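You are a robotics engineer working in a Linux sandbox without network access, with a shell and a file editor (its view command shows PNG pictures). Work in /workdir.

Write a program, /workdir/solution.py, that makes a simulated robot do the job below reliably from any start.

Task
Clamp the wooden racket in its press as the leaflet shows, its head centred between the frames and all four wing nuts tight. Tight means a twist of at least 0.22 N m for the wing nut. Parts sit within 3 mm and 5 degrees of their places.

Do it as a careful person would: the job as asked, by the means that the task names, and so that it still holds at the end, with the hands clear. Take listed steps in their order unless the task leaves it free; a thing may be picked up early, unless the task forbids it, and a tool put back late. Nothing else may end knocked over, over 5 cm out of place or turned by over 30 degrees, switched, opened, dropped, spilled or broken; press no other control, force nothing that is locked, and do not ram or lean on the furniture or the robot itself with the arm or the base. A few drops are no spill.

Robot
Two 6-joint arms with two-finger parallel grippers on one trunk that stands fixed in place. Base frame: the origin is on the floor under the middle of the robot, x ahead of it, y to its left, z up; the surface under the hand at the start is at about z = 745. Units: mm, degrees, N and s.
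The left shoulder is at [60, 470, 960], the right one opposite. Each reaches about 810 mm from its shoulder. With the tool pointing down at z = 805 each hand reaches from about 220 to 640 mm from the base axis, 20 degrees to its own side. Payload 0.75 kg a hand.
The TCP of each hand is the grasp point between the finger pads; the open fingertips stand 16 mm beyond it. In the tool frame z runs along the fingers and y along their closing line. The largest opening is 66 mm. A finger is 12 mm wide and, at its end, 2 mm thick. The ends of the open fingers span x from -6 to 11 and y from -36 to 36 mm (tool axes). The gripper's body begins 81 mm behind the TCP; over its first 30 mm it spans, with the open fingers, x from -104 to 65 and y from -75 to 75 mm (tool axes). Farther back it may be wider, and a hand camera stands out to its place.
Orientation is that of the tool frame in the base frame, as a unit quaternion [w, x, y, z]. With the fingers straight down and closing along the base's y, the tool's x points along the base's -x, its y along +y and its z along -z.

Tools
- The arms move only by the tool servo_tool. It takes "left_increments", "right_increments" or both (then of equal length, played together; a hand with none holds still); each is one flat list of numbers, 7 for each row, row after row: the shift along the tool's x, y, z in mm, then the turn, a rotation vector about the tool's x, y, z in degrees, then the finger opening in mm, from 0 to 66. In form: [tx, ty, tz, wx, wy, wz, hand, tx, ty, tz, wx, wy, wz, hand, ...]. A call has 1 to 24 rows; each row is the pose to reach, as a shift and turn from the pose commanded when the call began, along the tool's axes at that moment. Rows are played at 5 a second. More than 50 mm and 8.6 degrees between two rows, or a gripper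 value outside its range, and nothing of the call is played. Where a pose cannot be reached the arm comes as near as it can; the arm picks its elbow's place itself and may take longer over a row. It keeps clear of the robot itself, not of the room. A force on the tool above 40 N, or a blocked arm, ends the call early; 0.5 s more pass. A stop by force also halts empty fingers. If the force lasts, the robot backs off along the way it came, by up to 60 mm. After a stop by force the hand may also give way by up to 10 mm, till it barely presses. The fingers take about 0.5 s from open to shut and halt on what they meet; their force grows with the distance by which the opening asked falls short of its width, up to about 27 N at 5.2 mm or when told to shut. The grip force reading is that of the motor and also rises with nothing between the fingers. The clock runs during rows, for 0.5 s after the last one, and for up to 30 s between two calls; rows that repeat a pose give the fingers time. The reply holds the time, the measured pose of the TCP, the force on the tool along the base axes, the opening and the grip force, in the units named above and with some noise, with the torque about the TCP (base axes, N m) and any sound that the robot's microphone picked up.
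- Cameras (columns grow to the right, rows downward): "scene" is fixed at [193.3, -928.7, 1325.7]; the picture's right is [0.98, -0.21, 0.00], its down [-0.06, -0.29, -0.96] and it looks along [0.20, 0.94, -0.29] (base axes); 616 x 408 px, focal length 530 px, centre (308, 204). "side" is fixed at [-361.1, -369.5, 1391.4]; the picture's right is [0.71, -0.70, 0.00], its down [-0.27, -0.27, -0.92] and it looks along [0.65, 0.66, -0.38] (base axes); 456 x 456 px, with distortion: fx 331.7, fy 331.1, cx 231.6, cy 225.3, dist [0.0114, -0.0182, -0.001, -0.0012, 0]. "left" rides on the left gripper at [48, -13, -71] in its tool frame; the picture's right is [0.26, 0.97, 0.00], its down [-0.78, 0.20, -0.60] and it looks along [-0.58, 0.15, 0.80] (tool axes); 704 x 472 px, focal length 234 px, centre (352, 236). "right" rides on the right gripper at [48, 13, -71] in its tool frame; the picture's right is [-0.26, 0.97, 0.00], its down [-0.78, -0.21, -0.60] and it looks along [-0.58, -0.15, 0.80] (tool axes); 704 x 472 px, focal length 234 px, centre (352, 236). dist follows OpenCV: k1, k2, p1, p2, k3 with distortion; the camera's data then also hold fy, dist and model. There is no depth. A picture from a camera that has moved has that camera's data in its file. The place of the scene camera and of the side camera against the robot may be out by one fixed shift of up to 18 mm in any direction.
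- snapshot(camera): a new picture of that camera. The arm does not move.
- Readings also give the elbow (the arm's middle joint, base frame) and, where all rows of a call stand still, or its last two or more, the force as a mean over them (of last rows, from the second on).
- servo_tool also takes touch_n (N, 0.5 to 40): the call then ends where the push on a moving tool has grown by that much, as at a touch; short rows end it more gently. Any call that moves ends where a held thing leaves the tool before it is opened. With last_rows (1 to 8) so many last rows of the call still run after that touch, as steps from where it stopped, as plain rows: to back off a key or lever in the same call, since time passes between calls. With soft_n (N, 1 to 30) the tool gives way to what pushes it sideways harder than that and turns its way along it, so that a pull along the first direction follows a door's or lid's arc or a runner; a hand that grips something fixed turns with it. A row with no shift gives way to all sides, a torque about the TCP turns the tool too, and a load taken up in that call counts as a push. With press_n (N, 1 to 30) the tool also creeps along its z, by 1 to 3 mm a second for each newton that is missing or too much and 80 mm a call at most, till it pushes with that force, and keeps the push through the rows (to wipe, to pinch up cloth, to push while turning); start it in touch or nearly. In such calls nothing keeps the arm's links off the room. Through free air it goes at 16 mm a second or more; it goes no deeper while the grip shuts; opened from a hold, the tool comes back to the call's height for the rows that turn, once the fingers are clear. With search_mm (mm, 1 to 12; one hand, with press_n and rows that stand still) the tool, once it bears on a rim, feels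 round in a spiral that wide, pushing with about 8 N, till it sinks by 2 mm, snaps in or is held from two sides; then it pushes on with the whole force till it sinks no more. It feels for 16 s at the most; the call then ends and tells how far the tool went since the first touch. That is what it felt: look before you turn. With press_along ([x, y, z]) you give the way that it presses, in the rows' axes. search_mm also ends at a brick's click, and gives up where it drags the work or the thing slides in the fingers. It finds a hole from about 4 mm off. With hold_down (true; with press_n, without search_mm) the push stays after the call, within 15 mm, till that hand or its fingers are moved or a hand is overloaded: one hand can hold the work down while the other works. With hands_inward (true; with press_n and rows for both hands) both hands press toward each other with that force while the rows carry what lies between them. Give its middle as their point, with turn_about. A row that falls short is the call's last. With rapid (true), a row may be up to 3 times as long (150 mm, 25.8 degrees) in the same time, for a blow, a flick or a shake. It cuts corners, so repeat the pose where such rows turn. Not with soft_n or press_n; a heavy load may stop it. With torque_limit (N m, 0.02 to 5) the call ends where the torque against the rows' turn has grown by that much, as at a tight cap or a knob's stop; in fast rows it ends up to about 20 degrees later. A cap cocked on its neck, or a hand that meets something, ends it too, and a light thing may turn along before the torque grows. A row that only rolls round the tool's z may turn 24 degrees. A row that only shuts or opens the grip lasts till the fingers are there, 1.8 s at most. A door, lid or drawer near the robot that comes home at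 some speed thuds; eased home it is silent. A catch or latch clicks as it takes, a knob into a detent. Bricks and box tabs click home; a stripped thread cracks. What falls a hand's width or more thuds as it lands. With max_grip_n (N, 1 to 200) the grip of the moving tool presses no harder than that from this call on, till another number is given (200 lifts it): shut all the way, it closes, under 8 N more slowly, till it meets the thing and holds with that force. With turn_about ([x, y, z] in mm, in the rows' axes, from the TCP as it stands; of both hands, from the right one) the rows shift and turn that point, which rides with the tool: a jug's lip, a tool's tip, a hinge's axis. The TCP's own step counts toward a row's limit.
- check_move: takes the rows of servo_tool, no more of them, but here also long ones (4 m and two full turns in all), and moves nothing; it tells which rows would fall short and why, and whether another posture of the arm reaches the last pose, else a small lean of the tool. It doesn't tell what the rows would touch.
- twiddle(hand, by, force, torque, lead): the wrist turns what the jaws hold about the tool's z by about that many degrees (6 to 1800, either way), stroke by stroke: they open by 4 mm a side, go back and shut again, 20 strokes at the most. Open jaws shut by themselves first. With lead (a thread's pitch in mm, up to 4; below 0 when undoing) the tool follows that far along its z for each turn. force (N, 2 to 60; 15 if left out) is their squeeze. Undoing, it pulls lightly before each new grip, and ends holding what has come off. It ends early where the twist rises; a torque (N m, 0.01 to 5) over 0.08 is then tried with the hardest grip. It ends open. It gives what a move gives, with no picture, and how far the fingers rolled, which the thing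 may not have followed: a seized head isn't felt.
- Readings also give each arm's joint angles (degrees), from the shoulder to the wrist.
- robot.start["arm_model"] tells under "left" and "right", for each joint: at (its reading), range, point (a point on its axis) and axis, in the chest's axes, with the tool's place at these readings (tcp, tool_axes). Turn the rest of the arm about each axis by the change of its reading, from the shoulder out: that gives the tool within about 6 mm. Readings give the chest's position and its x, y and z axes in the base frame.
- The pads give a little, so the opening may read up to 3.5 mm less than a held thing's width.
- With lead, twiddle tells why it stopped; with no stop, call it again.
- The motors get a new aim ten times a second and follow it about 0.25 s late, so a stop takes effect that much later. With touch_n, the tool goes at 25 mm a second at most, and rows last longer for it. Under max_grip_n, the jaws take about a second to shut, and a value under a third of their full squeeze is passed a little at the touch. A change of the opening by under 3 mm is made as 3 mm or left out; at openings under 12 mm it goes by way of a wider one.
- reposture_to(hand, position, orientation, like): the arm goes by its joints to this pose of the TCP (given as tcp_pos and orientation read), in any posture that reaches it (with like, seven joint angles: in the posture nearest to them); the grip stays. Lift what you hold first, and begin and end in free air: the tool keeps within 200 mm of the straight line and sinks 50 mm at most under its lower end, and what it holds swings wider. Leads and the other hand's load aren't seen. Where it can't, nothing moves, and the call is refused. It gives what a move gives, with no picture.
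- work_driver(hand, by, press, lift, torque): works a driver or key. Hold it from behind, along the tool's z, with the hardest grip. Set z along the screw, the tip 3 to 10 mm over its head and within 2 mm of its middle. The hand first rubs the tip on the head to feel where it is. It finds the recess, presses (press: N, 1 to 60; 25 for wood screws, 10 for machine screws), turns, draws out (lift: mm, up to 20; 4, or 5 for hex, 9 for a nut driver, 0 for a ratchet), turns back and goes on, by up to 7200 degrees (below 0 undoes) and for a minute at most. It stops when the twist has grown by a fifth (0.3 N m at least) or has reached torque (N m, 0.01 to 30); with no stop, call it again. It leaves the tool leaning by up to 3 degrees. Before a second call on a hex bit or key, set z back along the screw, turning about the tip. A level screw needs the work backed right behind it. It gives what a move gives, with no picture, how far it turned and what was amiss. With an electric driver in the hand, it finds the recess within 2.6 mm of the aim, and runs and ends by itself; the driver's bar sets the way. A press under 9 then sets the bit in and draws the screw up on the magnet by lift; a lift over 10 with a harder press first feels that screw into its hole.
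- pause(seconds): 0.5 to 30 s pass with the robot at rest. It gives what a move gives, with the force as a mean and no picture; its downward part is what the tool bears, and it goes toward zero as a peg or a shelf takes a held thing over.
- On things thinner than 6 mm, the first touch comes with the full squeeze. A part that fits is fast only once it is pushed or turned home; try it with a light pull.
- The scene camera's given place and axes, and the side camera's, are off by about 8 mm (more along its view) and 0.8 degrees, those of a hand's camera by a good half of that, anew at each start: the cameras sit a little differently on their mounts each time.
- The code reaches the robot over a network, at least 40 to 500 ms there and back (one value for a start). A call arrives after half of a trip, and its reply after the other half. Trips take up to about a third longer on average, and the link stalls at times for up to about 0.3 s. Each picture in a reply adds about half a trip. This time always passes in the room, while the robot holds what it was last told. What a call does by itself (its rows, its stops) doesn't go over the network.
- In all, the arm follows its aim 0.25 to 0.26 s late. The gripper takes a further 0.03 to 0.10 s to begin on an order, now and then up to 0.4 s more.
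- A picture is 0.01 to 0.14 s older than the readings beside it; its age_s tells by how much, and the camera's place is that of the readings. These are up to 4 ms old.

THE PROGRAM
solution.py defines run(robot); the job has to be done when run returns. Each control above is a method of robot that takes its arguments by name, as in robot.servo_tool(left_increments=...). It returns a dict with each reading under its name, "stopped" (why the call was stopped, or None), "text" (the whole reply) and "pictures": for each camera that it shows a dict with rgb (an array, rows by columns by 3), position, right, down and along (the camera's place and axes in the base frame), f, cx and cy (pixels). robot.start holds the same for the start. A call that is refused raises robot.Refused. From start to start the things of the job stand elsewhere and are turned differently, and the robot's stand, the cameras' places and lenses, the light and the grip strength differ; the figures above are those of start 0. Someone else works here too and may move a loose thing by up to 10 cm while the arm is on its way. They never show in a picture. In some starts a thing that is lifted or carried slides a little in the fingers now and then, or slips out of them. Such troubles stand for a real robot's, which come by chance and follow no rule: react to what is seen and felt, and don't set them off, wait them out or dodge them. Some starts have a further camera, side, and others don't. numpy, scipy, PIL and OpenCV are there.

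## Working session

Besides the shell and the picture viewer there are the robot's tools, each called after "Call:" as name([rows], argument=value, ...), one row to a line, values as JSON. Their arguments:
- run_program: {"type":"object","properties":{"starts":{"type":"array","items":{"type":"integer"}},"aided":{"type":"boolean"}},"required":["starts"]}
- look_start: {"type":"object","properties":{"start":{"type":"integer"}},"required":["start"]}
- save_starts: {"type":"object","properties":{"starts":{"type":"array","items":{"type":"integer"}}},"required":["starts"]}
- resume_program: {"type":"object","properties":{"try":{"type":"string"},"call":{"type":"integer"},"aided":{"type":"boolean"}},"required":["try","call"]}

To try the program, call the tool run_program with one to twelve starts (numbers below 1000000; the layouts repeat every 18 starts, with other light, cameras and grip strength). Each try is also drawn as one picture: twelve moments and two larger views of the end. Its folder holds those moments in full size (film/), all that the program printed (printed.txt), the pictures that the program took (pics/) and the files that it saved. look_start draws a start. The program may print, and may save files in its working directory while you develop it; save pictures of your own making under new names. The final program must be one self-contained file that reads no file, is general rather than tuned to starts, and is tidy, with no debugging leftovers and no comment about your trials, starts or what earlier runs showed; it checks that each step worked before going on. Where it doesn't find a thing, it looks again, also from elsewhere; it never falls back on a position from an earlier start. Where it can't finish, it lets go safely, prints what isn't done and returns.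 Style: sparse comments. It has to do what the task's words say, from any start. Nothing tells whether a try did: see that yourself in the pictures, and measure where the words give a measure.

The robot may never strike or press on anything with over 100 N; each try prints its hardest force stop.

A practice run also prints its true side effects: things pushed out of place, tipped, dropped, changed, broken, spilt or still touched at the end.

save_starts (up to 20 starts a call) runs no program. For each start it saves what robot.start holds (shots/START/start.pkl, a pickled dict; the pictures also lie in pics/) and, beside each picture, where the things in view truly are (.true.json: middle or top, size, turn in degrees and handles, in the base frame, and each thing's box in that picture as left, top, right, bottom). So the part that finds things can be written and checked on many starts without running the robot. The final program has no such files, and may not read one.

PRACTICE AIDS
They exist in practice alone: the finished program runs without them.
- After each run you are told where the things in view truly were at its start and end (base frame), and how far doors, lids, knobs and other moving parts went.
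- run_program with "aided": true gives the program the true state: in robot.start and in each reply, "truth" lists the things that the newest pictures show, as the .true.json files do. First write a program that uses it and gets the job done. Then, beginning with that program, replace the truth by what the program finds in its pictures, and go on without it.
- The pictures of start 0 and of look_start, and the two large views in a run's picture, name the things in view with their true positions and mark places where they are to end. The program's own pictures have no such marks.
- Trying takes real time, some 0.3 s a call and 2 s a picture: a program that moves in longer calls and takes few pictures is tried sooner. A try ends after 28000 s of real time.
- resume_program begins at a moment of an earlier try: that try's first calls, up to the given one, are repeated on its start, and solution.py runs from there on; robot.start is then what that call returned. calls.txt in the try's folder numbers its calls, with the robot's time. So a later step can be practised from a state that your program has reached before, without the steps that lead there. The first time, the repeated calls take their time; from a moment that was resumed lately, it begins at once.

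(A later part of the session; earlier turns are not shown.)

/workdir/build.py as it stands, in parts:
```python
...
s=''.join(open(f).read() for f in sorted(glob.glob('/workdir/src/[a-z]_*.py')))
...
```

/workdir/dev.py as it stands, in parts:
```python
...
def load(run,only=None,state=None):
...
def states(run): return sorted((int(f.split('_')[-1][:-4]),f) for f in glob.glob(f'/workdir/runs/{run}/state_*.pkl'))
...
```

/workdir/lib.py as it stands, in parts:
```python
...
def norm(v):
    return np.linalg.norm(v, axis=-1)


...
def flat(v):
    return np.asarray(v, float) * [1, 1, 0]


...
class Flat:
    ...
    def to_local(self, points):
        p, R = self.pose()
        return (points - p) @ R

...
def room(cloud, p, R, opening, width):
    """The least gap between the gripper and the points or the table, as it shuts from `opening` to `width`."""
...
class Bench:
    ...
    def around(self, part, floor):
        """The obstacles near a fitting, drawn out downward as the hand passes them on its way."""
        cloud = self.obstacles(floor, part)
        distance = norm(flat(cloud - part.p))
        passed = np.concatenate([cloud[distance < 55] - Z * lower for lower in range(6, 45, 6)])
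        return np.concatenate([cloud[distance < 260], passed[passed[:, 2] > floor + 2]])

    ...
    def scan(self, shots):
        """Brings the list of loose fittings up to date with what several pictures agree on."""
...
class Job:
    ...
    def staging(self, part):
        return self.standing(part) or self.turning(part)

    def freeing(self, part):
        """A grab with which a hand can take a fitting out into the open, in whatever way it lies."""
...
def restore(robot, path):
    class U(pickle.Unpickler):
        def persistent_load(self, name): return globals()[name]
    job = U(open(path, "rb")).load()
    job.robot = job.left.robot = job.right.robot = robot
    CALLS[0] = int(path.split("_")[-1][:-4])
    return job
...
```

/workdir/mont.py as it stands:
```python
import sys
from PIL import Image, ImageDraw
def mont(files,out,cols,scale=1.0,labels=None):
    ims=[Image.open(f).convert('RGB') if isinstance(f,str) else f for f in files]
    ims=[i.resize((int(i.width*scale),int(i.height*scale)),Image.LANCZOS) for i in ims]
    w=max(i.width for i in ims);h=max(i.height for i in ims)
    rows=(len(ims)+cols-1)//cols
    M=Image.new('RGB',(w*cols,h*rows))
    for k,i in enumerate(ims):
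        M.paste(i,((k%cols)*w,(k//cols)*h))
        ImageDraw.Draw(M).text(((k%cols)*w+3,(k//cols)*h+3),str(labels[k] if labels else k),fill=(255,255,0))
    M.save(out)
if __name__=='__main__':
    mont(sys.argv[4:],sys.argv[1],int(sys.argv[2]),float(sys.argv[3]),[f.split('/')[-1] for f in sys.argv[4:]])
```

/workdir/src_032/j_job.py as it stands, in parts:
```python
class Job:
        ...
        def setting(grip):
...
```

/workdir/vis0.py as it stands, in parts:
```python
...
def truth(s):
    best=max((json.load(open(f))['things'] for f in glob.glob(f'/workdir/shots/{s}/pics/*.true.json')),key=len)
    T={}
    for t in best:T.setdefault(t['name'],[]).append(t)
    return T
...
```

```bash
cd /workdir && cat dev.py test_d.py src/dbg.py build.py t_scan.py; cat d.sh g.sh ed.py
```

```text
from lib import *
import lib,glob,json
from PIL import Image
from vis0 import truth
from mont import mont
class Fake:
    def __init__(s,st): s.start=st
def load(run,only=None,state=None):
    run=glob.glob(f'/workdir/runs/{run}'+('' if run.endswith('/') else '*'))[0]
    state=state or max(glob.glob(run+'/state_*.pkl'),key=lambda f:int(f.split('_')[-1][:-4]))
    job=restore(None,state); shots={}
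    files=sorted([f for f in glob.glob(run+'/pics/*.png') if not f.split('/')[-1].startswith('000') and ('left' in f or 'right' in f)],key=lambda f:int(f.split('/')[-1].split('_')[0]))
    job.log=pickle.load(open(run+'/log.pkl','rb')); E=[e for e in job.log if e['kind']=='shot']
    for e,f in zip(E,files[len(files)-len(E):]):
        if only and e['n'] not in only: continue
        arm=getattr(job,e['side']); s=Shot.__new__(Shot); s.__dict__.update(e['d']); s.arm=arm
        s.raw=np.array(Image.open(f).convert('RGB'))
        s.rgb=cv2.GaussianBlur(s.raw.astype(np.float32),(0,0),0.7)/arm.cast; s.update(); shots[e['n']]=s
    return job,shots
def crop(shot,centre,half=60,scale=3,marks=(),gain=1.0):
    c=np.round(centre).astype(int)
    im=cv2.warpAffine(np.clip(shot.raw*gain,0,255).astype(np.uint8),np.float32([[scale,0,(half-c[0]+.5)*scale-.5],[0,scale,(half-c[1]+.5)*scale-.5]]),(int(2*half*scale),)*2,flags=cv2.INTER_CUBIC)
    for k,m in enumerate(marks):
        for u in np.reshape(m,(-1,2)):
            cv2.circle(im,tuple(np.int32(np.clip(((u-c+half+.5)*scale-.5)*16,-1e6,1e6))),12,[(255,0,0),(0,255,255),(255,255,0),(0,255,0)][k%4],-1,cv2.LINE_AA,4)
    return Image.fromarray(im)
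def ortho(shots,x0,x1,y0,y1,z,px=1.0,gain=1.0):
    g=np.dstack([*np.meshgrid(np.arange(x0,x1,1/px),np.arange(y0,y1,1/px),indexing='ij'),np.zeros((len(np.arange(x0,x1,1/px)),len(np.arange(y0,y1,1/px))))+z])
    out=np.zeros(g.shape);best=np.zeros(g.shape[:2])
    for s in shots:
        uv=s.project(g);w=s.sees(uv)/norm(g-s.c);m=w>best;out[m]=s.sample(s.rgb,uv)[m];best=np.maximum(best,w)
    return np.clip(out*gain,0,255).astype(np.uint8)
import re
def states(run): return sorted((int(f.split('_')[-1][:-4]),f) for f in glob.glob(f'/workdir/runs/{run}/state_*.pkl'))
def state_after(run,n): return restore(None,next((f for k,f in states(run) if k>=n),states(run)[-1][1]))
def state_before(run,n): return restore(None,[f for k,f in states(run) if k<n][-1])
def calls(run,pat): return sorted({int(m) for m in re.findall(r'\[(\d+)\] '+pat,open(f'/workdir/runs/{run}/dbg.txt').read())})
def sheet(ims,cols,path='v/a.png'):
    w,h=ims[0].size; W=Image.new('RGB',(w*min(cols,len(ims)),h*((len(ims)-1)//cols+1)))
    for i,im in enumerate(ims): W.paste(im,(w*(i%cols),h*(i//cols)))
    W.save(path)
DROPPED={}
_aim=Job.aim
def aim(s,grip,k):
    name=grip.part.name
    seed=int(abs(s.robot.start["left_tcp_pos"][0]*10+s.robot.start["right_tcp_pos"][1]*70))
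    rng=np.random.default_rng(seed+len(name)+7*(name=="washer"))
    which,f=rng.integers(4),rng.uniform(0.15,1.0)
    if name not in DROPPED and k==which:
        DROPPED[name]=1
        arm=s.left; stud=s.bench.stud(k)
        p=flat(arm.p+(stud-arm.p)*f)+Z*CARRY
        travel(arm,p,arm.leaned(p,arm.R),CARRY)
        dbg("DROP",name,k,f,arm.p,s.bench.frame.to_local(arm.p))
        arm.fingers(grip.width+8); arm.fingers(0)
        raise Trouble("staged drop")
    return _aim(s,grip,k)
Job.aim=aim


import pickle, os, time, traceback
np.set_printoptions(precision=2, suppress=True, linewidth=220)
LOG = []
VERBOSE = True
CALLS = [0]
def fmt(a):
    if isinstance(a, (float, np.floating)): return "%.2f" % a
    if isinstance(a, (list, tuple)): return "(" + " ".join(fmt(b) for b in a) + ")"
    return str(a)
def dbg(*a):
    if not os.getcwd().startswith("/workdir/runs"):
        return print(*[fmt(x) for x in a]) if VERBOSE else None
    with open("dbg.txt", "a") as f: print("[%d]" % CALLS[0], *[fmt(x) for x in a], file=f)
def dbg_call(arm, batch, before):
    LOG.append(dict(kind="call", n=CALLS[0], side=arm.side, cmd=batch[-1], q=arm.q, p=arm.p, R=arm.R, rows=len(batch), lag=arm.lag.copy(),
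                    reply={k: v for k, v in arm.reply.items() if k not in ("pictures", "text") and (k.startswith(arm.side) or k in ("clock", "stopped"))}))
def dbg_learn(arm, way, surprise):
    full = np.zeros(6); full[way != 0] = surprise
    LOG[-1].update(way=way, surprise=full, miss=-arm.chain.jacobian(arm.q) @ full)
def dbg_shot(shot):
    shot.n = CALLS[0]
    LOG.append(dict(kind="shot", n=CALLS[0], side=shot.arm.side, d={k: v for k, v in shot.__dict__.items() if k not in ("arm", "rgb", "clear")},
                    errors=shot.arm.errors.copy(), cast=shot.arm.cast, mounts=list(shot.arm.mounts)))
TRUTH = {}
def dbg_rel(b):
    f = b.frame; R = rot(Z * f.place[2]); out = ["REL", f.place, "racket", (b.racket.place - f.place) @ R]
    if f.covered: out += ["top", (b.top.place - f.place) @ R]
    if "wooden racket" in TRUTH and "studded press frame" in TRUTH:
        c = lambda n: flat(TRUTH[n]["centre"]) - flat(TRUTH["studded press frame"]["centre"])
        out += ["TRUE", ((c("wooden racket") + rot(Z * b.racket.place[2]) @ Y * 204.7) @ R)[:2]]
        if f.covered and "top press frame" in TRUTH: out += [(c("top press frame") @ R)[:2]]
    dbg(*out)
def dbg_save():
    pickle.dump(LOG, open("log.pkl", "wb"))
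class Counting:
    def __init__(self, robot): self.robot, self.start, self.Refused = robot, robot.start, robot.Refused
    def __getattr__(self, name):
        def call(**k):
            CALLS[0] += 1
            r = getattr(self.robot, name)(**k)
            for t in r.get("truth") or []: TRUTH[t["name"]] = t
            for line in r["text"].split("\n"):
                if not line.startswith(("left", "right", "clock", "chest", "taken")) and "stops so far" not in line and "torque grew" not in line: dbg("TEXT", name, line[:300])
            return r
        return call
def checkpoint(job, name=""):
    robot = job.robot
    job.robot = job.left.robot = job.right.robot = None
    for arm in (job.left, job.right): arm.reply = {k: v for k, v in arm.reply.items() if k != "pictures"}
    import io
    class P(pickle.Pickler):
        def persistent_id(self, o):
            if isinstance(o, type) and o.__module__ == Arm.__module__: return o.__name__
    with open("state_%d.pkl" % CALLS[0], "wb") as f: P(f).dump(job)
    job.robot = job.left.robot = job.right.robot = robot
    dbg("CHECKPOINT", name, "clock", max(job.left.reply["clock"], job.right.reply["clock"]), "cpu", time.process_time())
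def restore(robot, path):
    class U(pickle.Unpickler):
        def persistent_load(self, name): return globals()[name]
    job = U(open(path, "rb")).load()
    job.robot = job.left.robot = job.right.robot = robot
    CALLS[0] = int(path.split("_")[-1][:-4])
    return job
RESUME, STOP = None, None
def dbg_resume(job, robot):
    job.done = 0
    return restore(robot, RESUME) if RESUME else job
import sys,glob,re
args=[a for a in sys.argv[1:] if not a.startswith('--')]
final='--final' in sys.argv
s=''.join(open(f).read() for f in sorted(glob.glob('/workdir/src/[a-z]_*.py')))
if final:
    s=''.join(l for l in s.splitlines(True) if not l.rstrip().endswith('#dbg'))
else:
    s+=open('/workdir/src/dbg.py').read()
open('/workdir/lib.py','w').write(s)
for a in args: s+='\n\n'+open(a).read()
if args or final or '--job' in sys.argv: open('/workdir/solution.py','w').write(s)
compile(s,'solution.py','exec')
from dev import *
import sys,time
lib.VERBOSE=False
NAMES={'spacer':'black spacer','washer':'steel washer','wing nut':'wing nut'}
def one(st):
    r=f'032_start{st}'
    job,shots=load(r+'/',only=range(1,45),state=states(r)[0][1])
    b=job.bench; b.loose=[]
    T=truth(st); c=np.array(T['fittings board'][0]['centre']); off=flat(b.board.place-c)
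    b.racket.place=np.r_[(np.array(T['wooden racket'][0]['centre'])+off+204.7*Y)[:2],0]
    S=[s for s in shots.values() if s.arm.side=='right' and s.n<20][1:]
    S=[S[0],S[1],S[4]]
    t=time.time(); b.scan(S); t=time.time()-t
    out=[f'{st} {t:.0f}s']
    used=set()
    for n,tn in NAMES.items():
        out.append(n[:3])
        for tt in T[tn]:
            p=np.array(tt['centre'])+off
            m=[q for q in b.loose if q.name==n and norm(flat(q.p-p))<12]
            if m: used.add(id(m[0])); out.append('%.2f'%m[0].score+('!' if (m[0].tilt>10)!=(tt['tilt']>10) else ''))
            else: out.append('MISS(%s)'%' '.join('%s%.2f'%(q.name[:2],q.score) for q in b.rest if norm(flat(q.p-p))<14))
    out+=['FALSE %s%s%.2f'%(q.name,np.round(b.board.to_local(q.p)),q.score) for q in b.loose if id(q) not in used]
    for n,tn in NAMES.items():
        f=[q.score for q in b.rest if q.name==n and min(norm(flat(q.p-np.array(tt['centre'])-off)) for tt in T[tn])>18]
        out.append('%s~%.2f'%(n[:2],max(f,default=0)))
    return ' '.join(out)
from multiprocessing import Pool
for o in Pool(2).map(one,[0,1,2,3,5,7,9,10,12,13,16,17]): print(o)
#!/bin/bash
# d.sh run [pattern] [exclude]
for f in /workdir/runs/$1*/dbg.txt; do echo "== $f" | cut -d/ -f4; sed 's/  */ /g;s/\[ /[/g;s/ \]/]/g' $f | grep -E "${2:-.}" | grep -vE "${3:-^$}" | cut -c1-${W:-200} | tail -${N:-400}; done
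g () { sed 's/  */ /g;s/\[ /[/g;s/ \]/]/g' runs/$1*_start$2/dbg.txt | awk -v a=$3 -v b=$4 '{n=substr($1,2)+0} n>=a&&n<=b' | grep -E "${5:-.}" | grep -vE "${6:-^$}" | cut -c1-${W:-130}; }
def sub(path,old,new,count=1):
    s=open(path).read()
    assert old in s,(path,old[:60])
    open(path,'w').write(s.replace(old,new,count))
def between(path,a,b,new):
    s=open(path).read(); i=s.index(a); j=s.index(b,i)
    open(path,'w').write(s[:i]+new+s[j:])
A,B,P,D,E,F,J=['/workdir/src/'+n+'.py' for n in ('a_core','b_shot','c_parts','d_survey','e_bench','f_hand','j_job')]
```

```bash
cd /workdir && cat src/a_core.py src/d_survey.py
```

```text
"""Clamps a racket in its press: spacers, racket, top frame, washers, wing nuts."""
import copy
from contextlib import suppress
from itertools import islice, product

import cv2
import numpy as np
from scipy.ndimage import gaussian_filter1d
from scipy.spatial import cKDTree
from scipy.spatial.transform import Rotation

cv2.setNumThreads(1)

X, Y, Z = np.eye(3)
DOWN = np.diag([-1.0, 1.0, -1.0])
TABLE = 745.0
TIP = 16.0
PAD_X = 3.5
WIDE = 66.0


class Trouble(Exception):
    """A step that did not work out."""


def rot(vector):
    return cv2.Rodrigues(np.radians(np.asarray(vector, float)))[0]


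def vec(matrix):
    return Rotation.from_matrix(matrix).as_rotvec(degrees=True)


def norm(v):
    return np.linalg.norm(v, axis=-1)


def unit(v):
    v = np.asarray(v, float)
    return v / (norm(v)[..., None] + 1e-12)


def heading(degrees):
    return rot(Z * degrees)[:, 0]


def bearing(v):
    return np.degrees(np.arctan2(v[1], v[0]))


def wrap(degrees, period=360.0):
    return (degrees + period / 2) % period - period / 2


def flat(v):
    return np.asarray(v, float) * [1, 1, 0]


def downward(yaw, lean=0.0):
    """Tool axes with the camera facing `yaw` and the fingers leaning that way by `lean`."""
    return rot(Z * yaw) @ rot(-Y * lean) @ DOWN


def refine(residuals, x, sigma, scale, rounds=4, centre=0.0):
    """Robust Gauss-Newton with a Gaussian prior; gives the estimate and its spread."""
    x, sigma = np.array(x, float), np.asarray(sigma, float)
    for _ in range(rounds):
        r = residuals(x)
        jac = np.stack([(residuals(x + d) - r) * 1e3 for d in np.eye(len(x)) * 1e-3], 1)
        weighted = jac / (1 + (r / scale) ** 2)[:, None]
        info = weighted.T @ jac + np.diag(sigma ** -2.0)
        x -= np.linalg.solve(info, weighted.T @ r + (x - centre) / sigma ** 2)
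    return x, np.sqrt(np.diag(np.linalg.inv(info)))


class Chain:
    """Kinematics of one arm, from the model that the robot gives."""
    USED = [0, 1, 3, 4, 5, 6]

    def __init__(self, model, chest, chest_axes):
        self.home = np.array(model["at"])[self.USED]
        self.low, self.high = np.array(model["range"])[self.USED].T
        self.axes = unit(np.array(model["axis"])[self.USED] @ chest_axes)
        self.points = np.array(model["point"])[self.USED] @ chest_axes + chest
        self.tcp = np.array(model["tcp"]) @ chest_axes + chest
        self.tool = Rotation.from_matrix((np.array(model["tool_axes"]) @ chest_axes).T).as_matrix()

    def moved(self, shift, turn):
        """The same arm with its base shifted, and turned about the shoulder."""
        other, pivot = copy.copy(self), self.points[1]
        other.points, other.tcp = ((p - pivot) @ turn.T + pivot + shift for p in (self.points, self.tcp))
        other.axes, other.tool = self.axes @ turn.T, turn @ self.tool
        return other

    def links(self, q):
        axes, points, turn, shift = [], [], np.eye(3), np.zeros(3)
        for axis, point, angle in zip(self.axes, self.points, q - self.home):
            axes.append(turn @ axis)
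            points.append(turn @ point + shift)
            turn = turn @ rot(axis * angle)
            shift = points[-1] - turn @ point
        return np.array(axes), np.array(points), turn @ self.tcp + shift, turn @ self.tool

    def pose(self, q):
        return self.links(q)[2:]

    def jacobian(self, q):
        axes, points, p, _ = self.links(q)
        return np.vstack([np.radians(np.cross(axes, p - points)).T, axes.T])

    def solve(self, p, R, q):
        """Joint angles for a pose, from the seed `q`; None if it is out of reach."""
        for _ in range(30):
            axes, points, at, turn = self.links(q)
            miss = np.r_[p - at, vec(R @ turn.T)]
            if norm(miss) < 0.01:
                return q
            jac = np.vstack([np.radians(np.cross(axes, at - points)).T, axes.T])
            step = np.linalg.solve(jac.T @ jac + 1e-3 * np.eye(6), jac.T @ miss)
            q = q + step * min(1.0, 25 / np.abs(step).max())
        return None

    def loads(self, q):
        """Rough gravity moment on each joint."""
        axes, points, p, R = self.links(q)
        masses = np.array([(points[1] + points[2]) / 2, (points[2] + points[4]) / 2, p - 110 * R[:, 2]])
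        return np.array([np.cross(masses[first:] - point, -Z).sum(0) @ axis
                         for first, axis, point in zip((0, 0, 1, 2, 2, 2), axes, points)]) / 100


class Arm:
    """One arm in true coordinates. Its moves allow for its calibration, sag and joint friction.

    `errors` holds joint offsets, joint give under load, the camera's shift and turn, the base's shift and turn.
    """
    FRICTION = np.array([0.13, 0.22, 0.2, 0.12, 0.18, 0.15])
    LOADED_FRICTION = np.array([0, 0.06, 0.035, 0, 0, 0])
    SLIGHT = np.array([0.025, 0.035, 0.04, 0.07, 0.07, 0.25])

    def __init__(self, robot, side):
        start = robot.start
        self.robot, self.side = robot, side
        self.chain = Chain(start["arm_model"][side], np.array(start["chest position"]), np.array(start["chest axes"]))
        self.reply = start
        self.correct(np.zeros(24))
        self.mounts = []
        self.cast = None
        self.grip = WIDE
        self.lag = np.r_[0, -0.11, -0.1, np.zeros(9), np.ones(6)]
        self.doubt = np.diag(np.r_[np.zeros(6), 0, 0.03, 0.06, 0.3, 0.3, 0, [0.05] * 6, [0.2] * 6] ** 2)
        self.resync()

    def correct(self, errors):
        self.errors = errors
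        self.true = self.chain.moved(errors[18:21], rot(errors[21:24]))
        self.shoulder = self.true.points[1]
        self.read(self.reply)

    def read(self, reply):
        self.reply = reply
        w, x, y, z = self.reading("orientation")
        self.told = self.reading("tcp_pos"), Rotation.from_quat([x, y, z, w]).as_matrix()
        rough = self.reading("joint angles")[Chain.USED]
        exact = self.chain.solve(*self.told, rough)
        self.q = exact if exact is not None and np.abs(exact - rough).max() < 1 else rough
        self.p, self.R = self.true.pose(self.q + self.bend(self.q))

    def reading(self, name):
        return np.array(self.reply[f"{self.side}_{name}"], float)

    @property
    def opening(self):
        return float(self.reading("opening"))

    @property
    def tip(self):
        return self.p + self.R @ [PAD_X, 0, TIP]

    def bend(self, q):
        return self.errors[:6] + self.errors[6:12] * self.chain.loads(q)

    def joints(self, p, R, seed=None):
        """True joint angles for a pose, or None if it is not comfortably within reach."""
        chain = self.true
        wrist = p - 200 * R[:, 2]
        if not 230 < norm(wrist - self.shoulder) < 601:
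            return None
        if seed is None:
            seed = np.array([0.0, 35, 80, 0, 65, 0])
            seed[0] = chain.home[0] + wrap(bearing(wrist - self.shoulder)
                                           - bearing(chain.points[4] - self.shoulder)) * chain.axes[0][2]
            seed[5] = vec(chain.pose(seed)[1].T @ R)[2] * np.sign(chain.axes[5] @ chain.tool[:, 2])
        q = chain.solve(p, R, seed)
        if q is None or (q < chain.low + 8).any() or (q > chain.high - 8).any() or q[4] < 12:
            return None
        return q

    def reaches(self, p, R, above=40, stretch=593):
        """Whether it can work at a pose, with room to come from above and to turn the wrist."""
        q = self.joints(p, R) if norm(p - 200 * R[:, 2] - self.shoulder) < stretch else None
        return q is not None and abs(q[5]) < 150 and q[4] > 20 and self.joints(p + Z * above, R, q) is not None

    def leaned(self, p, R, limit=36, step=4):
        """The given tool axes, leaned away from the shoulder as little as reach demands."""
        axis = np.cross(unit(flat(p - self.shoulder)), Z)
        options = (rot(axis * lean) @ R for lean in range(0, limit + 1, step))
        return next((option for option in options if self.joints(p, option) is not None), R)

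    def play(self, commands, **options):
        """Sends rows of commanded joint angles, as increments of the tool's pose."""
        for first in range(0, len(commands), 24):
            before, origin = (self.q, self.command), self.chain.pose(self.command)
            batch = commands[first:first + 24]
            rows = []
            for command in batch:
                p, R = self.chain.pose(command)
                rows += [*(p - origin[0]) @ origin[1], *vec(origin[1].T @ R), self.grip]
            try:
                self.read(self.robot.servo_tool(**{f"{self.side}_increments": [float(v) for v in rows]}, **options))
            except self.robot.Refused as refusal:
                raise Trouble(f"a move was refused ({refusal})")
            dbg_call(self, batch, before)  #dbg
            if self.reply["stopped"] or "press_n" in options or "soft_n" in options:
                self.resync()
                return self.reply["stopped"]
            self.command = batch[-1]
        return None

    def trailing(self, q, way):
        """How the terms of `lag` (sag, drift, friction) make each joint trail its command."""
        loads = self.chain.loads(q)
        return np.c_[np.diag(loads), np.eye(6), np.diag(way * (self.FRICTION + self.LOADED_FRICTION * np.abs(loads)))]

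    def resync(self):
        """Where the robot has set the command itself, it is only known to be near the arm."""
        self.command, self.pivot = self.q + self.trailing(self.q, 0) @ self.lag, self.told[0]
        self.doubt[:6], self.doubt[:, :6] = 0, 0
        self.doubt[:6, :6] = np.diag(np.array([2.5, 2.5, 4, 0.8, 0.6, 0.4]) ** 2)

    def follow(self, path, hold=1, free=True, **options):
        """Runs through true joint angles, leading each joint by its sag and friction."""
        commands, command, at, start, way = [], self.command, self.q, self.q, np.zeros(6)
        for true in path:
            q = true - self.bend(true)
            moving = np.abs(q - at) > self.SLIGHT
            way, at = np.where(moving, np.sign(q - at), way), np.where(moving, q, at)
            command = np.where(moving, q + self.trailing(q, way) @ self.lag, command)
            commands.append(command)
        stopped = self.play(commands + commands[-1:] * hold, **options)
        drift = np.r_[[0.12] * 3, [0.012] * 3, np.zeros(6), [0.012] * 6, [0.005] * 6]
        self.doubt += np.diag((drift * (1 + 0.08 * norm((self.q - start)[1:5]))) ** 2)
        if free and hold and not stopped and way.any():
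            self.learn(way)
        return stopped

    def learn(self, way):
        """Kalman update of the commanded pose and of `lag` from how far the joints trail."""
        lever = np.eye(6)
        lever[:3, 3:] = np.radians(np.cross(np.eye(3), self.told[0] - self.pivot)).T
        slip = np.linalg.solve(self.chain.jacobian(self.command), lever)
        trailing, moved = self.trailing(self.q, way), way != 0
        h = np.c_[-slip, trailing][moved]
        noise = np.array([0.12, 0.2, 0.3, 0.15, 0.25, 0.15])[moved]
        gain = self.doubt @ h.T @ np.linalg.inv(h @ self.doubt @ h.T + np.diag(noise ** 2))
        surprise = (self.command - self.q - trailing @ self.lag)[moved]
        dbg_learn(self, way, surprise)  #dbg
        change = gain @ surprise
        self.command, self.lag = self.command + slip @ change[:6], self.lag + change[6:]
        self.doubt = self.doubt - gain @ h @ self.doubt

    def line(self, p, R, step):
        """Joint angles along a straight line of the TCP; the wrist turns the way its joints allow."""
        here = self.q + self.bend(self.q)
        near = norm(vec(R @ self.R.T)) < 40
        goal = self.joints(p, R, here) if near else None
        goal = self.joints(p, self.leaned(p, R, 8, 1)) if goal is None else goal
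        if goal is None:
            raise Trouble(f"the {self.side} hand cannot reach {np.round(p)}")
        turns = [self.true.pose(here + (goal - here) * t)[1] for t in np.linspace(0, 1, 9)]
        turn = max(norm(vec(a @ b.T)) for a, b in zip(turns, turns[1:])) * 8
        count = int(np.ceil(max(norm(p - self.p) / step, turn / 6.5, 1e-3)))
        shares = np.arange(1, count + 1) / count
        shares = np.r_[shares[0] * 0.4, shares[:-1], 1 - shares[0] * np.array([0.3, 0.1, 0])]
        path = []
        for t in shares:
            between = here + (goal - here) * t
            q = self.true.solve(self.p + (p - self.p) * t, self.true.pose(between)[1], between)
            path.append(between if q is None else q)
        return path

    def move(self, p, R=None, step=36.0, **options):
        return self.follow(self.line(np.asarray(p, float), self.R if R is None else R, step), **options)

    def go(self, p, R=None, step=36.0, **options):
        stopped = self.move(p, R, step, **options)
        if stopped:
            raise Trouble(f"the {self.side} arm was stopped: {stopped}")

    def descend(self, p, R, within=1.0, height=1.3, tries=3, free=True):
        """Comes down to a pose, again from a little above while it misses."""
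        for above in (11, 5, 5, 5, 5)[:tries]:
            self.go(p + Z * above, R)
            self.go(p, R, 4, free=free)
            if norm(flat(self.p - p)) < within and abs(self.p[2] - p[2]) < height:
                break

    def alight(self, p, R):
        """Comes down near a pose until the fingertips bear lightly on what is below."""
        for _ in range(3):
            self.descend(p + 6 * Z, R, 1.0, 2.5)
            idle = self.reading("force")[2]
            for lower in (0, 1.2, 2.4):
                self.go(p - lower * Z, R, 3, free=False)
                push, short = self.reading("force")[2] - idle, self.p[2] - p[2] + lower
                dbg("alight", lower, short, push, idle)  #dbg
                if push + short > 2.5:
                    break
            if short < 2.5:
                return
            p = p + Z * (short - lower - 1)

    def roll(self, degrees, step=23.0, **options):
        """Turns the last joint alone, clockwise as the hand sees it."""
        way = np.r_[np.zeros(5), np.sign(self.chain.axes[5] @ self.chain.tool[:, 2])]
        angles = np.linspace(0, degrees, int(np.ceil(abs(degrees) / step)) + 1)[1:]
        return self.play([self.command + way * angle for angle in [*angles, degrees]], **options)

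    def nudge(self, shift):
        self.play([self.command + np.linalg.solve(self.chain.jacobian(self.command), np.r_[shift, 0, 0, 0])] * 2)

    @property
    def twist(self):
        """The torque that the hand exerts clockwise about its axis."""
        return -self.reading("ft_torque") @ self.told[1][:, 2]

    def fingers(self, opening, hold=1, **options):
        self.grip = float(opening)
        self.play([self.command] * (1 + hold), **options)
        return self.opening

    def look(self):
        shot = Shot(self, self.robot.snapshot(camera=self.side)["pictures"][self.side])
        dbg_shot(shot)  #dbg
        return shot


SAFE = 860.0
CARRY = 838.0
DROP = 9.0
STACK = 30.7
SEAT = STACK + Washer.height
CLEAR = 48.0
TIGHT = 0.33
LEANS = (-42, -36, -30, -24, -16, -8, 0, 8, 18, 30, 38, 46)


def outward(arm, p):
    return bearing(p - arm.shoulder)


def travel(arm, p, R, height=SAFE, step=36.0):
    """Up, across and down."""
    p = np.asarray(p, float)
    if norm(flat(p - arm.p)) > 40 or norm(vec(R @ arm.R.T)) > 25:
        if arm.p[2] < height - 8:
            above = flat(arm.p) + Z * height
            arm.go(above, arm.leaned(above, arm.R), step, hold=0)
        if p[2] < height - 8:
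            above = flat(p) + Z * height
            arm.go(above, arm.leaned(above, R), step, hold=0)
    arm.go(p, R, step)


def park(arm):
    side = np.sign(arm.shoulder[1])
    travel(arm, [330, side * 400, 980], downward(0))


def view(arm, target, yaw, distance, lean=0.0, roll=0.0):
    """Takes a picture with the target clear of the fingers; None if the arm cannot get there."""
    eye = np.array([48, -13 * np.sign(arm.shoulder[1]), -71])
    axis = np.cross(unit(flat(target - arm.shoulder)), Z)
    for extra in range(0, 45, 5):
        R = rot(axis * extra) @ downward(yaw, lean) @ rot(X * roll)
        p = target - R @ (eye + distance * unit([-0.27, -eye[1] / 200, 1]))
        if p[0] > 215 and p[2] > TABLE + 55 and arm.joints(p, R) is not None:
            travel(arm, p, R)
            return arm.look()
    return None


def sight(arm, thing, shot, yaws):
    """Places a thing from one picture of a calibrated arm; tells whether it shows there."""
    known = thing.place
    for place in thing.candidates([shot], yaws):
        thing.place = place
        if thing.track([shot], (14, 8, 4, 3), (15, 15, 5)) and thing.confirmed(shot):
            return True
    thing.place = known
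    return False


def teach(arm, thing, first, place):
    """Calibrates an arm on views of a thing; gives the views if they agree."""
    thing.place = place
    arm.correct(np.zeros(24))
    middle = thing.pose()[0]
    ahead = outward(arm, middle)
    shots = [first]
    for yaw, distance, lean, roll, opening in ((0, 290, 0, 0, 66), (70, 270, -8, 8, 66), (35, 230, 10, -12, 44),
                                               (-35, 300, 14, 10, 30), (-75, 260, -6, -8, 66), (0, 220, -10, 0, 66)):
        arm.grip = opening
        shot = view(arm, middle, ahead + yaw, distance, lean, roll)
        shots += [shot] if shot else []
    views = [(shot, thing) for shot in shots]
    calibrate(arm, [], shots, (16, 9, 5))
    for count in range(1, len(views) + 1):
        calibrate(arm, views[:count], shots[:4], (22, 12, 6) if count < 4 else (10, 5))
    scores = calibrate(arm, views, shots)
    dbg("teach", arm.side, thing.place, arm.errors, np.array(scores))  #dbg
    agree = len(views) > 4 and np.median(scores[:len(views)]) > 0.7 and np.median(scores[len(views):]) > 0.7
    return views if agree and thing.confirmed(shots[1]) else None


def acquaint(arm, thing, spots, yaws):
    """Looks over the table from one spot after another, and calibrates the arm on the thing once it shows."""
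    for x, y, yaw in spots:
        arm.grip = WIDE
        arm.correct(np.zeros(24))
        travel(arm, [x, y, 1000], downward(yaw))
        shot = arm.look()
        for place in thing.candidates([shot], yaws):
            thing.place = place
            views = thing.confirmed(shot) and teach(arm, thing, shot, place)
            if views:
                return views
    raise Trouble(f"the {thing.name} was not found")


def tie(arm, seen, place):
    """Shifts and turns an arm's coordinates so that what it saw at `seen` lies at `place`."""
    turn, errors = rot(Z * (place[2] - seen[2])), arm.errors.copy()
    errors[18:20] += (flat(place - arm.shoulder) - turn @ flat(seen - arm.shoulder))[:2]
    errors[21:24] = vec(turn @ rot(errors[21:24]))
    arm.correct(errors)
```

```bash
cd /workdir && cat src/c_parts.py
```

```text
def circle(radius, z, count=20):
    return np.array([radius * heading(a) + z * Z for a in np.arange(count) * 360 / count])


def prism(cap, through):
    """Faces of a prism, each with its outward normal."""
    centre, other = cap.mean(0) + through / 2, cap + through
    faces = [cap, other] + [np.array([cap[i - 1], cap[i], other[i], other[i - 1]]) for i in range(len(cap))]
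    normals = [unit(np.cross(f[1] - f[0], f[2] - f[1])) for f in faces]
    return [(f, n * np.sign(n @ (f.mean(0) - centre))) for f, n in zip(faces, normals)]


def compare(rgb, clear, likeness, drawings):
    """How well each drawing of a part fits at every shift, by its colour and by its edges."""
    logs = np.log(rgb + 10)
    like = likeness(rgb + 4).astype(np.float32)
    slope = cv2.Scharr(logs, -1, 1, 0) + 1j * cv2.Scharr(logs, -1, 0, 1)
    grain = (slope ** 2).sum(-1) / ((np.abs(slope) ** 2).sum(-1) + 10)

    def spread(image, weights):
        return cv2.matchTemplate(np.float32(image * clear), np.float32(weights), cv2.TM_CCORR)

    def mean(weights, total=None):
        total = spread(like, weights) if total is None else total
        return total / np.maximum(spread(1, weights), 0.5 * weights.sum() + 1e-3)

    for shade, own, around in drawings:
        slope = cv2.Scharr(shade, -1, 1, 0) + 1j * cv2.Scharr(shade, -1, 0, 1)
        line = slope ** 2
        edges = mean(np.abs(line), spread(grain.real, line.real) + spread(grain.imag, line.imag))
        yield 0.5 * (mean(own) - mean(around)) + 0.5 * edges


def summit(scores):
    """The highest score and its place, to a fraction of a cell."""
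    i, j = np.unravel_index(scores[1:-1, 1:-1].argmax(), np.subtract(scores.shape, 2))
    near = scores[i:i + 3, j:j + 3]
    shifts = [np.clip(0.5 * (a - c) / min(a - 2 * b + c, -1e-6), -1, 1) for a, b, c in (near[1], near[:, 1])]
    return near[1, 1], np.array([j + 1, i + 1]) + shifts


class Part:
    """A fitting. `p` is the middle of its height on its axis, the third column of `R` that axis."""
    shiny = True
    score = 0.0
    pad_x = PAD_X
    slips = [(pivot, 0) for pivot in (0, -20, 20, -40, 40, 65)]
    lying = 90

    def __init__(self, p, R=np.eye(3)):
        self.p, self.R = np.asarray(p, float), R

    @property
    def tilt(self):
        return np.degrees(np.arccos(np.clip(self.R[2, 2], -1, 1)))

    def points(self):
        return np.concatenate([face for face, _ in self.faces]) @ self.R.T + self.p

    def depth(self):
        """How far it reaches below its middle."""
        return self.p[2] - self.points()[:, 2].min()

    def pinch(self):
        """The point to take it by, its width there, how far the fingertips pass it, and the camera's headings."""
        if self.tilt < 10:
            return self.p, self.width, 3.5 + (self.height < 5), np.arange(0, 360, 15.0)
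        return self.p + self.R[:, 2] * self.height / 4, self.width, 3.5, bearing(self.R[:, 2]) + np.array([0, 180])

    def draw(self, shot, corner, size):
        """Its shading in a window of a picture, where its own colour shows, and its surroundings."""
        fine = 3
        canvas = np.zeros((size * fine, size * fine, 3), np.float32)
        shown = []
        for index, (face, normal) in enumerate(self.faces):
            face, normal = face @ self.R.T + self.p, self.R @ normal
            if normal @ (shot.c - face[0]) > 0:
                shown.append((norm(face.mean(0) - shot.c), index, face, normal))
        for _, index, face, normal in sorted(shown, key=lambda entry: -entry[0]):
            top = normal[2] > 0.4
            layers = [(face, (1 if top or not self.shiny else 0.6, top or not self.shiny, 1))]
            if index < 2:
                layers.append((face.mean(0) + (face - face.mean(0)) * self.bore / self.width, (0.5, 0, 1)))
            for outline, colour in layers:
                uv = (shot.project(outline) - corner + 0.5) * fine - 0.5
                cv2.fillConvexPoly(canvas, np.int32(np.round(uv * 16)), [float(v) for v in colour], shift=4)
        band = int(2.5 * fine * shot.f / norm(self.p - shot.c)) * 2 + 3
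        canvas[..., 2] = cv2.dilate(canvas[..., 2], cv2.getStructuringElement(cv2.MORPH_ELLIPSE, (band, band))) - canvas[..., 2]
        return cv2.split(cv2.resize(canvas, (size, size), interpolation=cv2.INTER_AREA))

    def fitted(self, shot, reach, normal=Z, along=None):
        """This part, slid in the plane with that normal (and near a line `along`) to where it shows best."""
        middle = shot.project(self.p)
        scale = shot.f / max((self.p - shot.c) @ shot.C[:, 2], 20)
        half = int(np.abs(shot.project(self.points()) - middle).max() + 3 * scale + 3)
        slack = int(reach * scale) + 2
        if half > 110 or (middle < 0).any() or (middle > shot.size).any():
            return type(self)(self.p, self.R)
        corner = np.round(middle) - half
        window = np.dstack(np.meshgrid(*[np.arange(-slack, 2 * half + slack + 1.0)] * 2)) + corner
        scores, = compare(shot.sample(shot.rgb, window), shot.sees(window), self.likeness,
                          [self.draw(shot, corner, 2 * half + 1)])
        if along is not None:
            across = unit(shot.project(self.p + along) - middle) @ [[0, 1], [-1, 0]]
            aside = np.dstack(np.meshgrid(*[np.arange(-slack, slack + 1.0)] * 2)) @ across / scale
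            scores = scores - np.maximum(np.abs(aside) - 1.2, 0)
        score, at = summit(scores)
        ray = shot.C @ np.r_[(middle + at - slack - shot.centre) / shot.f, 1]
        part = type(self)(shot.c + ray * ((self.p - shot.c) @ normal) / (ray @ normal), self.R)
        hidden = (1 - shot.sees(shot.project(part.points())).mean()) * (shot.opening > 26)
        grey_on_grey = self.p[2] < TABLE + 3
        part.score = float(score) - 0.3 * hidden + 0.12 * grey_on_grey
        return part

    def sighted(self, shots):
        """Where the lines of sight cross, trusting their bearings most; None if they don't."""
        rows, sides = [Z / 3], [self.p[2] / 3]
        fits = [self.fitted(shot, 8) for shot in shots]
        for shot, seen in zip(shots, fits):
            dbg(self.name, seen.p - self.p, seen.score)  #dbg
            if seen.score < 0.6 * self.sure:
                return None
            across = unit(np.cross(Z, seen.p - shot.c))
            trust = 1.2 * max(seen.score / max(fit.score for fit in fits), 0.7) ** 3
            for row in (4 * across, trust * np.cross(unit(seen.p - shot.c), across)):
                rows.append(row)
                sides.append(row @ seen.p)
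        p, (misfit,), *_ = np.linalg.lstsq(rows, sides, rcond=None)
        dbg("sighted", p - self.p, misfit)  #dbg
        return p if misfit < 4 else None

    @classmethod
    def glimpses(cls, shot, count=8):
        """Places where a picture shows something like this part."""
        cell = 1.25
        middle = shot.ground(shot.centre - [0, 90], TABLE)
        grid = np.dstack([*np.meshgrid(*[np.arange(-200, 201) * cell] * 2), np.full((401, 401), 14.0)]) + middle
        uv = shot.project(grid)
        radius = norm(np.dstack(np.meshgrid(*[np.arange(-14, 15) * cell] * 2)))
        disc = np.float32(ramp(radius, cls.blob + 0.7, cls.blob - 0.7))
        around = np.float32((radius > cls.span / 2 * 0.9 + 1) & (radius < cls.span / 2 + 5))
        scores, = compare(shot.sample(shot.rgb, uv), shot.sees(uv), cls.likeness, [(disc, disc, around)])
        grid, places = grid[14:-14, 14:-14], []
        while len(places) < count and scores.max() > 0.15:
            places.append(grid[np.unravel_index(scores.argmax(), scores.shape)])
            scores[norm(grid - places[-1]) < cls.span * 0.7] = 0
        return places


class Spacer(Part):
    name, width, span, height, bore, blob, sure, shiny = "spacer", 18.0, 18.0, 9.5, 8.0, 9.5, 0.47, False
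    faces = prism(circle(9, -4.75), 9.5 * Z)
    seldom_tipped, slips = 0.09, [(0, 0)]
    attitudes = [np.eye(3)] + [rot(Z * yaw) @ rot(Y * tilt) for tilt, last in ((42, 360), (90, 180)) for yaw in range(0, last, 30)]

    @staticmethod
    def likeness(rgb):
        return ramp(rgb.max(-1), 125, 65) * ramp(redness(rgb), -0.22, -0.12) * ramp(warmth(rgb), 0.5, 0.3)


class Washer(Part):
    name, width, span, height, bore, blob, sure = "washer", 22.0, 22.0, 3.0, 7.8, 11.0, 0.44
    faces = prism(circle(11, -1.5), 3 * Z)
    seldom_tipped = 0.15
    attitudes = [np.eye(3)] + [rot(Z * yaw) @ rot(Y * 28) for yaw in range(0, 360, 45)]

    @staticmethod
    def likeness(rgb):
        grey = ramp(redness(rgb), -0.22, -0.12) * ramp(warmth(rgb), 0.35, 0.2) * ramp(rgb.max(-1), 12, 24)
        return grey * (0.7 + 0.3 * ramp(np.abs(rgb[..., 1] - 165), 30, 60))


class Nut(Part):
    """Its wings lie along its x axis. It stands, lies level on its hub, or lies tipped onto its wings."""
    name, width, span, height, bore, blob, sure, pad_x = "wing nut", 14.0, 36.0, 20.0, 7.4, 9.0, 0.28, 0.5
    seldom_tipped, lying = 0.03, 115
    slips = Part.slips + [(0, spin) for spin in (-7, 7, -14, 14)]
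    WING = np.array([[6, -7.5], [12, -5], [17, 1], [18, 6], [15.5, 10], [11, 9], [7.5, 3], [6, -1]])
    faces = prism(circle(7, -10), 9 * Z)
    for sign in (1, -1):
        faces = faces + prism(np.insert(WING * [sign, 1], 1, -1.8, 1), 3.6 * Y)
    attitudes = [rot(Z * yaw) @ rot(X * tilt) for tilt, last in ((0, 180), (90, 360), (115, 360)) for yaw in range(0, last, 20)]

    def pinch(self):
        """Upright it is taken by the hub, lying by the tips of its wings."""
        if self.tilt < 10:
            return self.p - 5.5 * Z, self.width, 2.3, bearing(self.R[:, 0]) + np.array([0, 180])
        return self.p + 5.5 * self.R[:, 2], self.span, 7.0, bearing(self.R[:, 2]) + np.array([0, 180])

    def turned(self, shot, reach):
        """This upright nut with its wings as a picture shows them."""
        best = self
        for turns in (range(0, 180, 15), (-8, 0, 8), (-4, 0, 4)):
            best = max((Nut(best.p, rot(Z * turn) @ best.R).fitted(shot, reach) for turn in turns), key=lambda nut: nut.score)
        return best

    @staticmethod
    def likeness(rgb):
        return ramp(np.log(rgb[..., 1] / rgb[..., 2]), 0.55, 0.85) * ramp(redness(rgb), 0.02, 0.14)


class Stud(Part):
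    """The threaded end of a stud, with `p` at its very top."""
    name, width, bore, sure, shiny = "stud", 5.2, 0.0, 0.4, False
    faces = prism(circle(2.7, -0.6, 12), -14.4 * Z)

    @staticmethod
    def likeness(rgb):
        return ramp(warmth(rgb), 0.55, 0.3) * (ramp(rgb.max(-1), 185, 130) + ramp(rgb.min(-1), 195, 225))
```

```bash
cd /workdir && python3 build.py && cat > t_scan.py <<'EOF'
from dev import *
import sys,time
lib.VERBOSE=False
NAMES={'spacer':'black spacer','washer':'steel washer','wing nut':'wing nut'}
def one(st):
    r=f'032_start{st}'
    job,shots=load(r+'/',only=range(1,45),state=states(r)[0][1])
    b=job.bench; b.loose=[]; b.failed=[]; b.bare=[]
    T=truth(st); c=np.array(T['fittings board'][0]['centre']); off=flat(b.board.place-c)
    b.racket.place=np.r_[(np.array(T['wooden racket'][0]['centre'])+off+204.7*Y)[:2],0]
    S=[s for s in shots.values() if s.arm.side=='right' and s.n<20][1:]
    S=[S[0],S[1],S[4]]
    t=time.time(); b.scan(S); t=time.time()-t
    out=[f'{st} {t:.0f}s']
    used=set()
    for n,tn in NAMES.items():
        out.append(n[:3])
        for tt in T[tn]:
            p=np.array(tt['centre'])+off
            m=[q for q in b.loose if q.name==n and norm(flat(q.p-p))<12]
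            if m: used.add(id(m[0])); out.append('%.2f'%m[0].score+('!' if (m[0].tilt>10)!=(tt['tilt']>10) else ''))
            else: out.append('MISS')
    out+=['FALSE %s%s%.2f'%(q.name,np.round(b.board.to_local(q.p)),q.score) for q in b.loose if id(q) not in used]
    return ' '.join(out)
from multiprocessing import Pool
for o in Pool(2).map(one,[0,1,2,3,5,7,9,10,12,13,16,17]): print(o)
EOF
time python3 t_scan.py
```

```text
multiprocessing.pool.RemoteTraceback: 
"""
Traceback (most recent call last):
  File "/workdir/t_scan.py", line 13, in one
    t=time.time(); b.scan(S); t=time.time()-t
                   ~~~~~~^^^
  File "/workdir/lib.py", line 1249, in scan
    if shot in witnesses(p) and self.may_lie(p) and not settled:
                                ~~~~~~~~~~~~^^^
  File "/workdir/lib.py", line 1265, in may_lie
    x, y, _ = self.racket.to_local(p)
              ~~~~~~~~~~~~~~~~~~~~^^^
  File "/workdir/lib.py", line 520, in to_local
    p, R = self.pose()
           ~~~~~~~~~^^
  File "/workdir/lib.py", line 756, in pose
    p, R = super().pose(place)
           ~~~~~~~~~~~~^^^^^^^
  File "/workdir/lib.py", line 512, in pose
    x, y, yaw, rise, *tilt = np.r_[self.place, self.tipped] if place is None else np.r_[place, 0, 0, 0][:6]
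                                               ^^^^^^^^^^^
AttributeError: 'Racket' object has no attribute 'tipped'
"""

The above exception was the direct cause of the following exception:

Traceback (most recent call last):
  File "/workdir/t_scan.py", line 26, in <module>
    for o in Pool(2).map(one,[0,1,2,3,5,7,9,10,12,13,16,17]): print(o)
             ~~~~~~~~~~~^^^^^^^^^^^^^^^^^^^^^^^^^^^^^^^^^^^^
AttributeError: 'Racket' object has no attribute 'tipped'

real	0m1.521s
user	0m2.473s
sys	0m0.343s
```

```bash
cd /workdir && cat > t_free.py <<'EOF'
from dev import *
import sys,time
lib.VERBOSE=False
def one(r):
    job=restore(None,states(r)[-1][1])
    b=job.bench; b.failed=[]; b.bare=[]; job.begun=set(); job.retries=0
    out=[r]
    for part in b.loose:
        t=time.time()
        st=job.staging(part); t1=time.time()-t; t=time.time()
        g=job.freeing(part)
        out.append(f'  {part.name} {np.round(part.p)} fr{np.round(b.frame.to_local(part.p))} tilt {part.tilt:.0f} sc {part.score:.2f} staging {bool(st)} {t1:.1f}s | '+(f'grab {g.arm.side} yaw {g.yaw} lean {g.lean} floor {g.floor} w {g.width:.1f} room {room(b.around(part,g.floor),g.p,g.R,g.opening,8):.1f} out {np.round(g.out)} set {np.round(g.setting[0])}' if g else 'none')+f' {time.time()-t:.1f}s')
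    return '\n'.join(out)
from multiprocessing import Pool
for o in Pool(2).map(one,['039_start0','039_start2','039_start8','039_start9','039_start13','038_start39']): print(o)
EOF
time python3 t_free.py
```

```text
039_start0
  wing nut [427. -75. 764.] fr[ -76. -428.   19.] tilt 0 sc 0.31 staging True 0.1s | grab right yaw 0 lean 0 floor 754.0 w 14.0 room 6.0 out [0. 0. 0.] set [305.  15. 769.] 0.2s
039_start2
  wing nut [371. 310. 755.] fr[-119.  -18.   10.] tilt 0 sc 0.37 staging False 0.2s | grab left yaw 195 lean -14 floor 745.0 w 29.5 room 4.7 out [-13.  -3.   0.] set [305. -15. 769.] 0.2s
039_start8
  wing nut [586. 238. 752.] fr[ 111. -122.    7.] tilt 90 sc 0.29 staging False 0.3s | grab left yaw 0 lean 0 floor 745.0 w 34.3 room 6.0 out [13. -1.  0.] set [260.  15. 766.] 0.2s
  wing nut [414. 217. 755.] fr[ -60. -140.   10.] tilt 0 sc 0.58 staging False 0.3s | grab left yaw 270 lean -14 floor 745.0 w 33.5 room 3.0 out [  2. -13.   0.] set [260.  15. 769.] 0.2s
039_start9
  wing nut [591. 348. 783.] fr[ 83. -18.  38.] tilt 90 sc 0.33 staging False 0.2s | grab left yaw 270 lean 0 floor 775.7 w 30.2 room 2.8 out [ -2. -13.   0.] set [305. -30. 766.] 0.2s
039_start13
  wing nut [ 409. -165.  764.] fr[ -80. -473.   19.] tilt 0 sc 0.50 staging True 0.1s | grab right yaw 0 lean 0 floor 754.0 w 14.0 room 6.0 out [  3. -13.   0.] set [290.  30. 760.] 0.2s
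  wing nut [ 400. -127.  761.] fr[ -88. -435.   16.] tilt 90 sc 0.36 staging True 0.2s | grab right yaw 0 lean 0 floor 754.0 w 31.2 room 5.3 out [-3. 13.  0.] set [290.  30. 757.] 0.2s
  wing nut [ 404. -232.  761.] fr[ -87. -540.   16.] tilt 90 sc 0.64 staging True 0.2s | grab right yaw 0 lean 0 floor 754.0 w 36.0 room 6.0 out [0. 0. 0.] set [290.  30. 757.] 0.2s
  wing nut [406. -50. 764.] fr[ -80. -358.   19.] tilt 0 sc 0.51 staging True 0.1s | grab right yaw 0 lean 0 floor 754.0 w 14.0 room 6.0 out [0. 0. 0.] set [290.  30. 760.] 0.2s
038_start39
  wing nut [ 385. -306.  764.] fr[ -37. -590.   19.] tilt 0 sc 0.52 staging True 0.2s | grab right yaw 0 lean 0 floor 754.0 w 14.0 room 6.0 out [0. 0. 0.] set [260.   0. 760.] 0.2s
  wing nut [ 383. -250.  764.] fr[ -43. -533.   19.] tilt 0 sc 0.51 staging True 0.2s | grab right yaw 0 lean 0 floor 754.0 w 14.0 room 6.0 out [-13.   1.   0.] set [260.   0. 760.] 0.2s
  wing nut [568. 395. 783.] fr[100. 122.  38.] tilt 90 sc 0.50 staging True 0.2s | grab left yaw 210 lean 0 floor 775.7 w 34.6 room 2.6 out [11.  8.  0.] set [260.   0. 757.] 0.2s
  wing nut [368. 306. 783.] fr[-93.  20.  38.] tilt 90 sc 0.30 staging False 0.3s | grab left yaw 90 lean 0 floor 775.7 w 30.7 room 3.7 out [-0. 13.  0.] set [260.   0. 757.] 0.3s
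real	0m3.477s
user	0m5.796s
sys	0m0.048s
```

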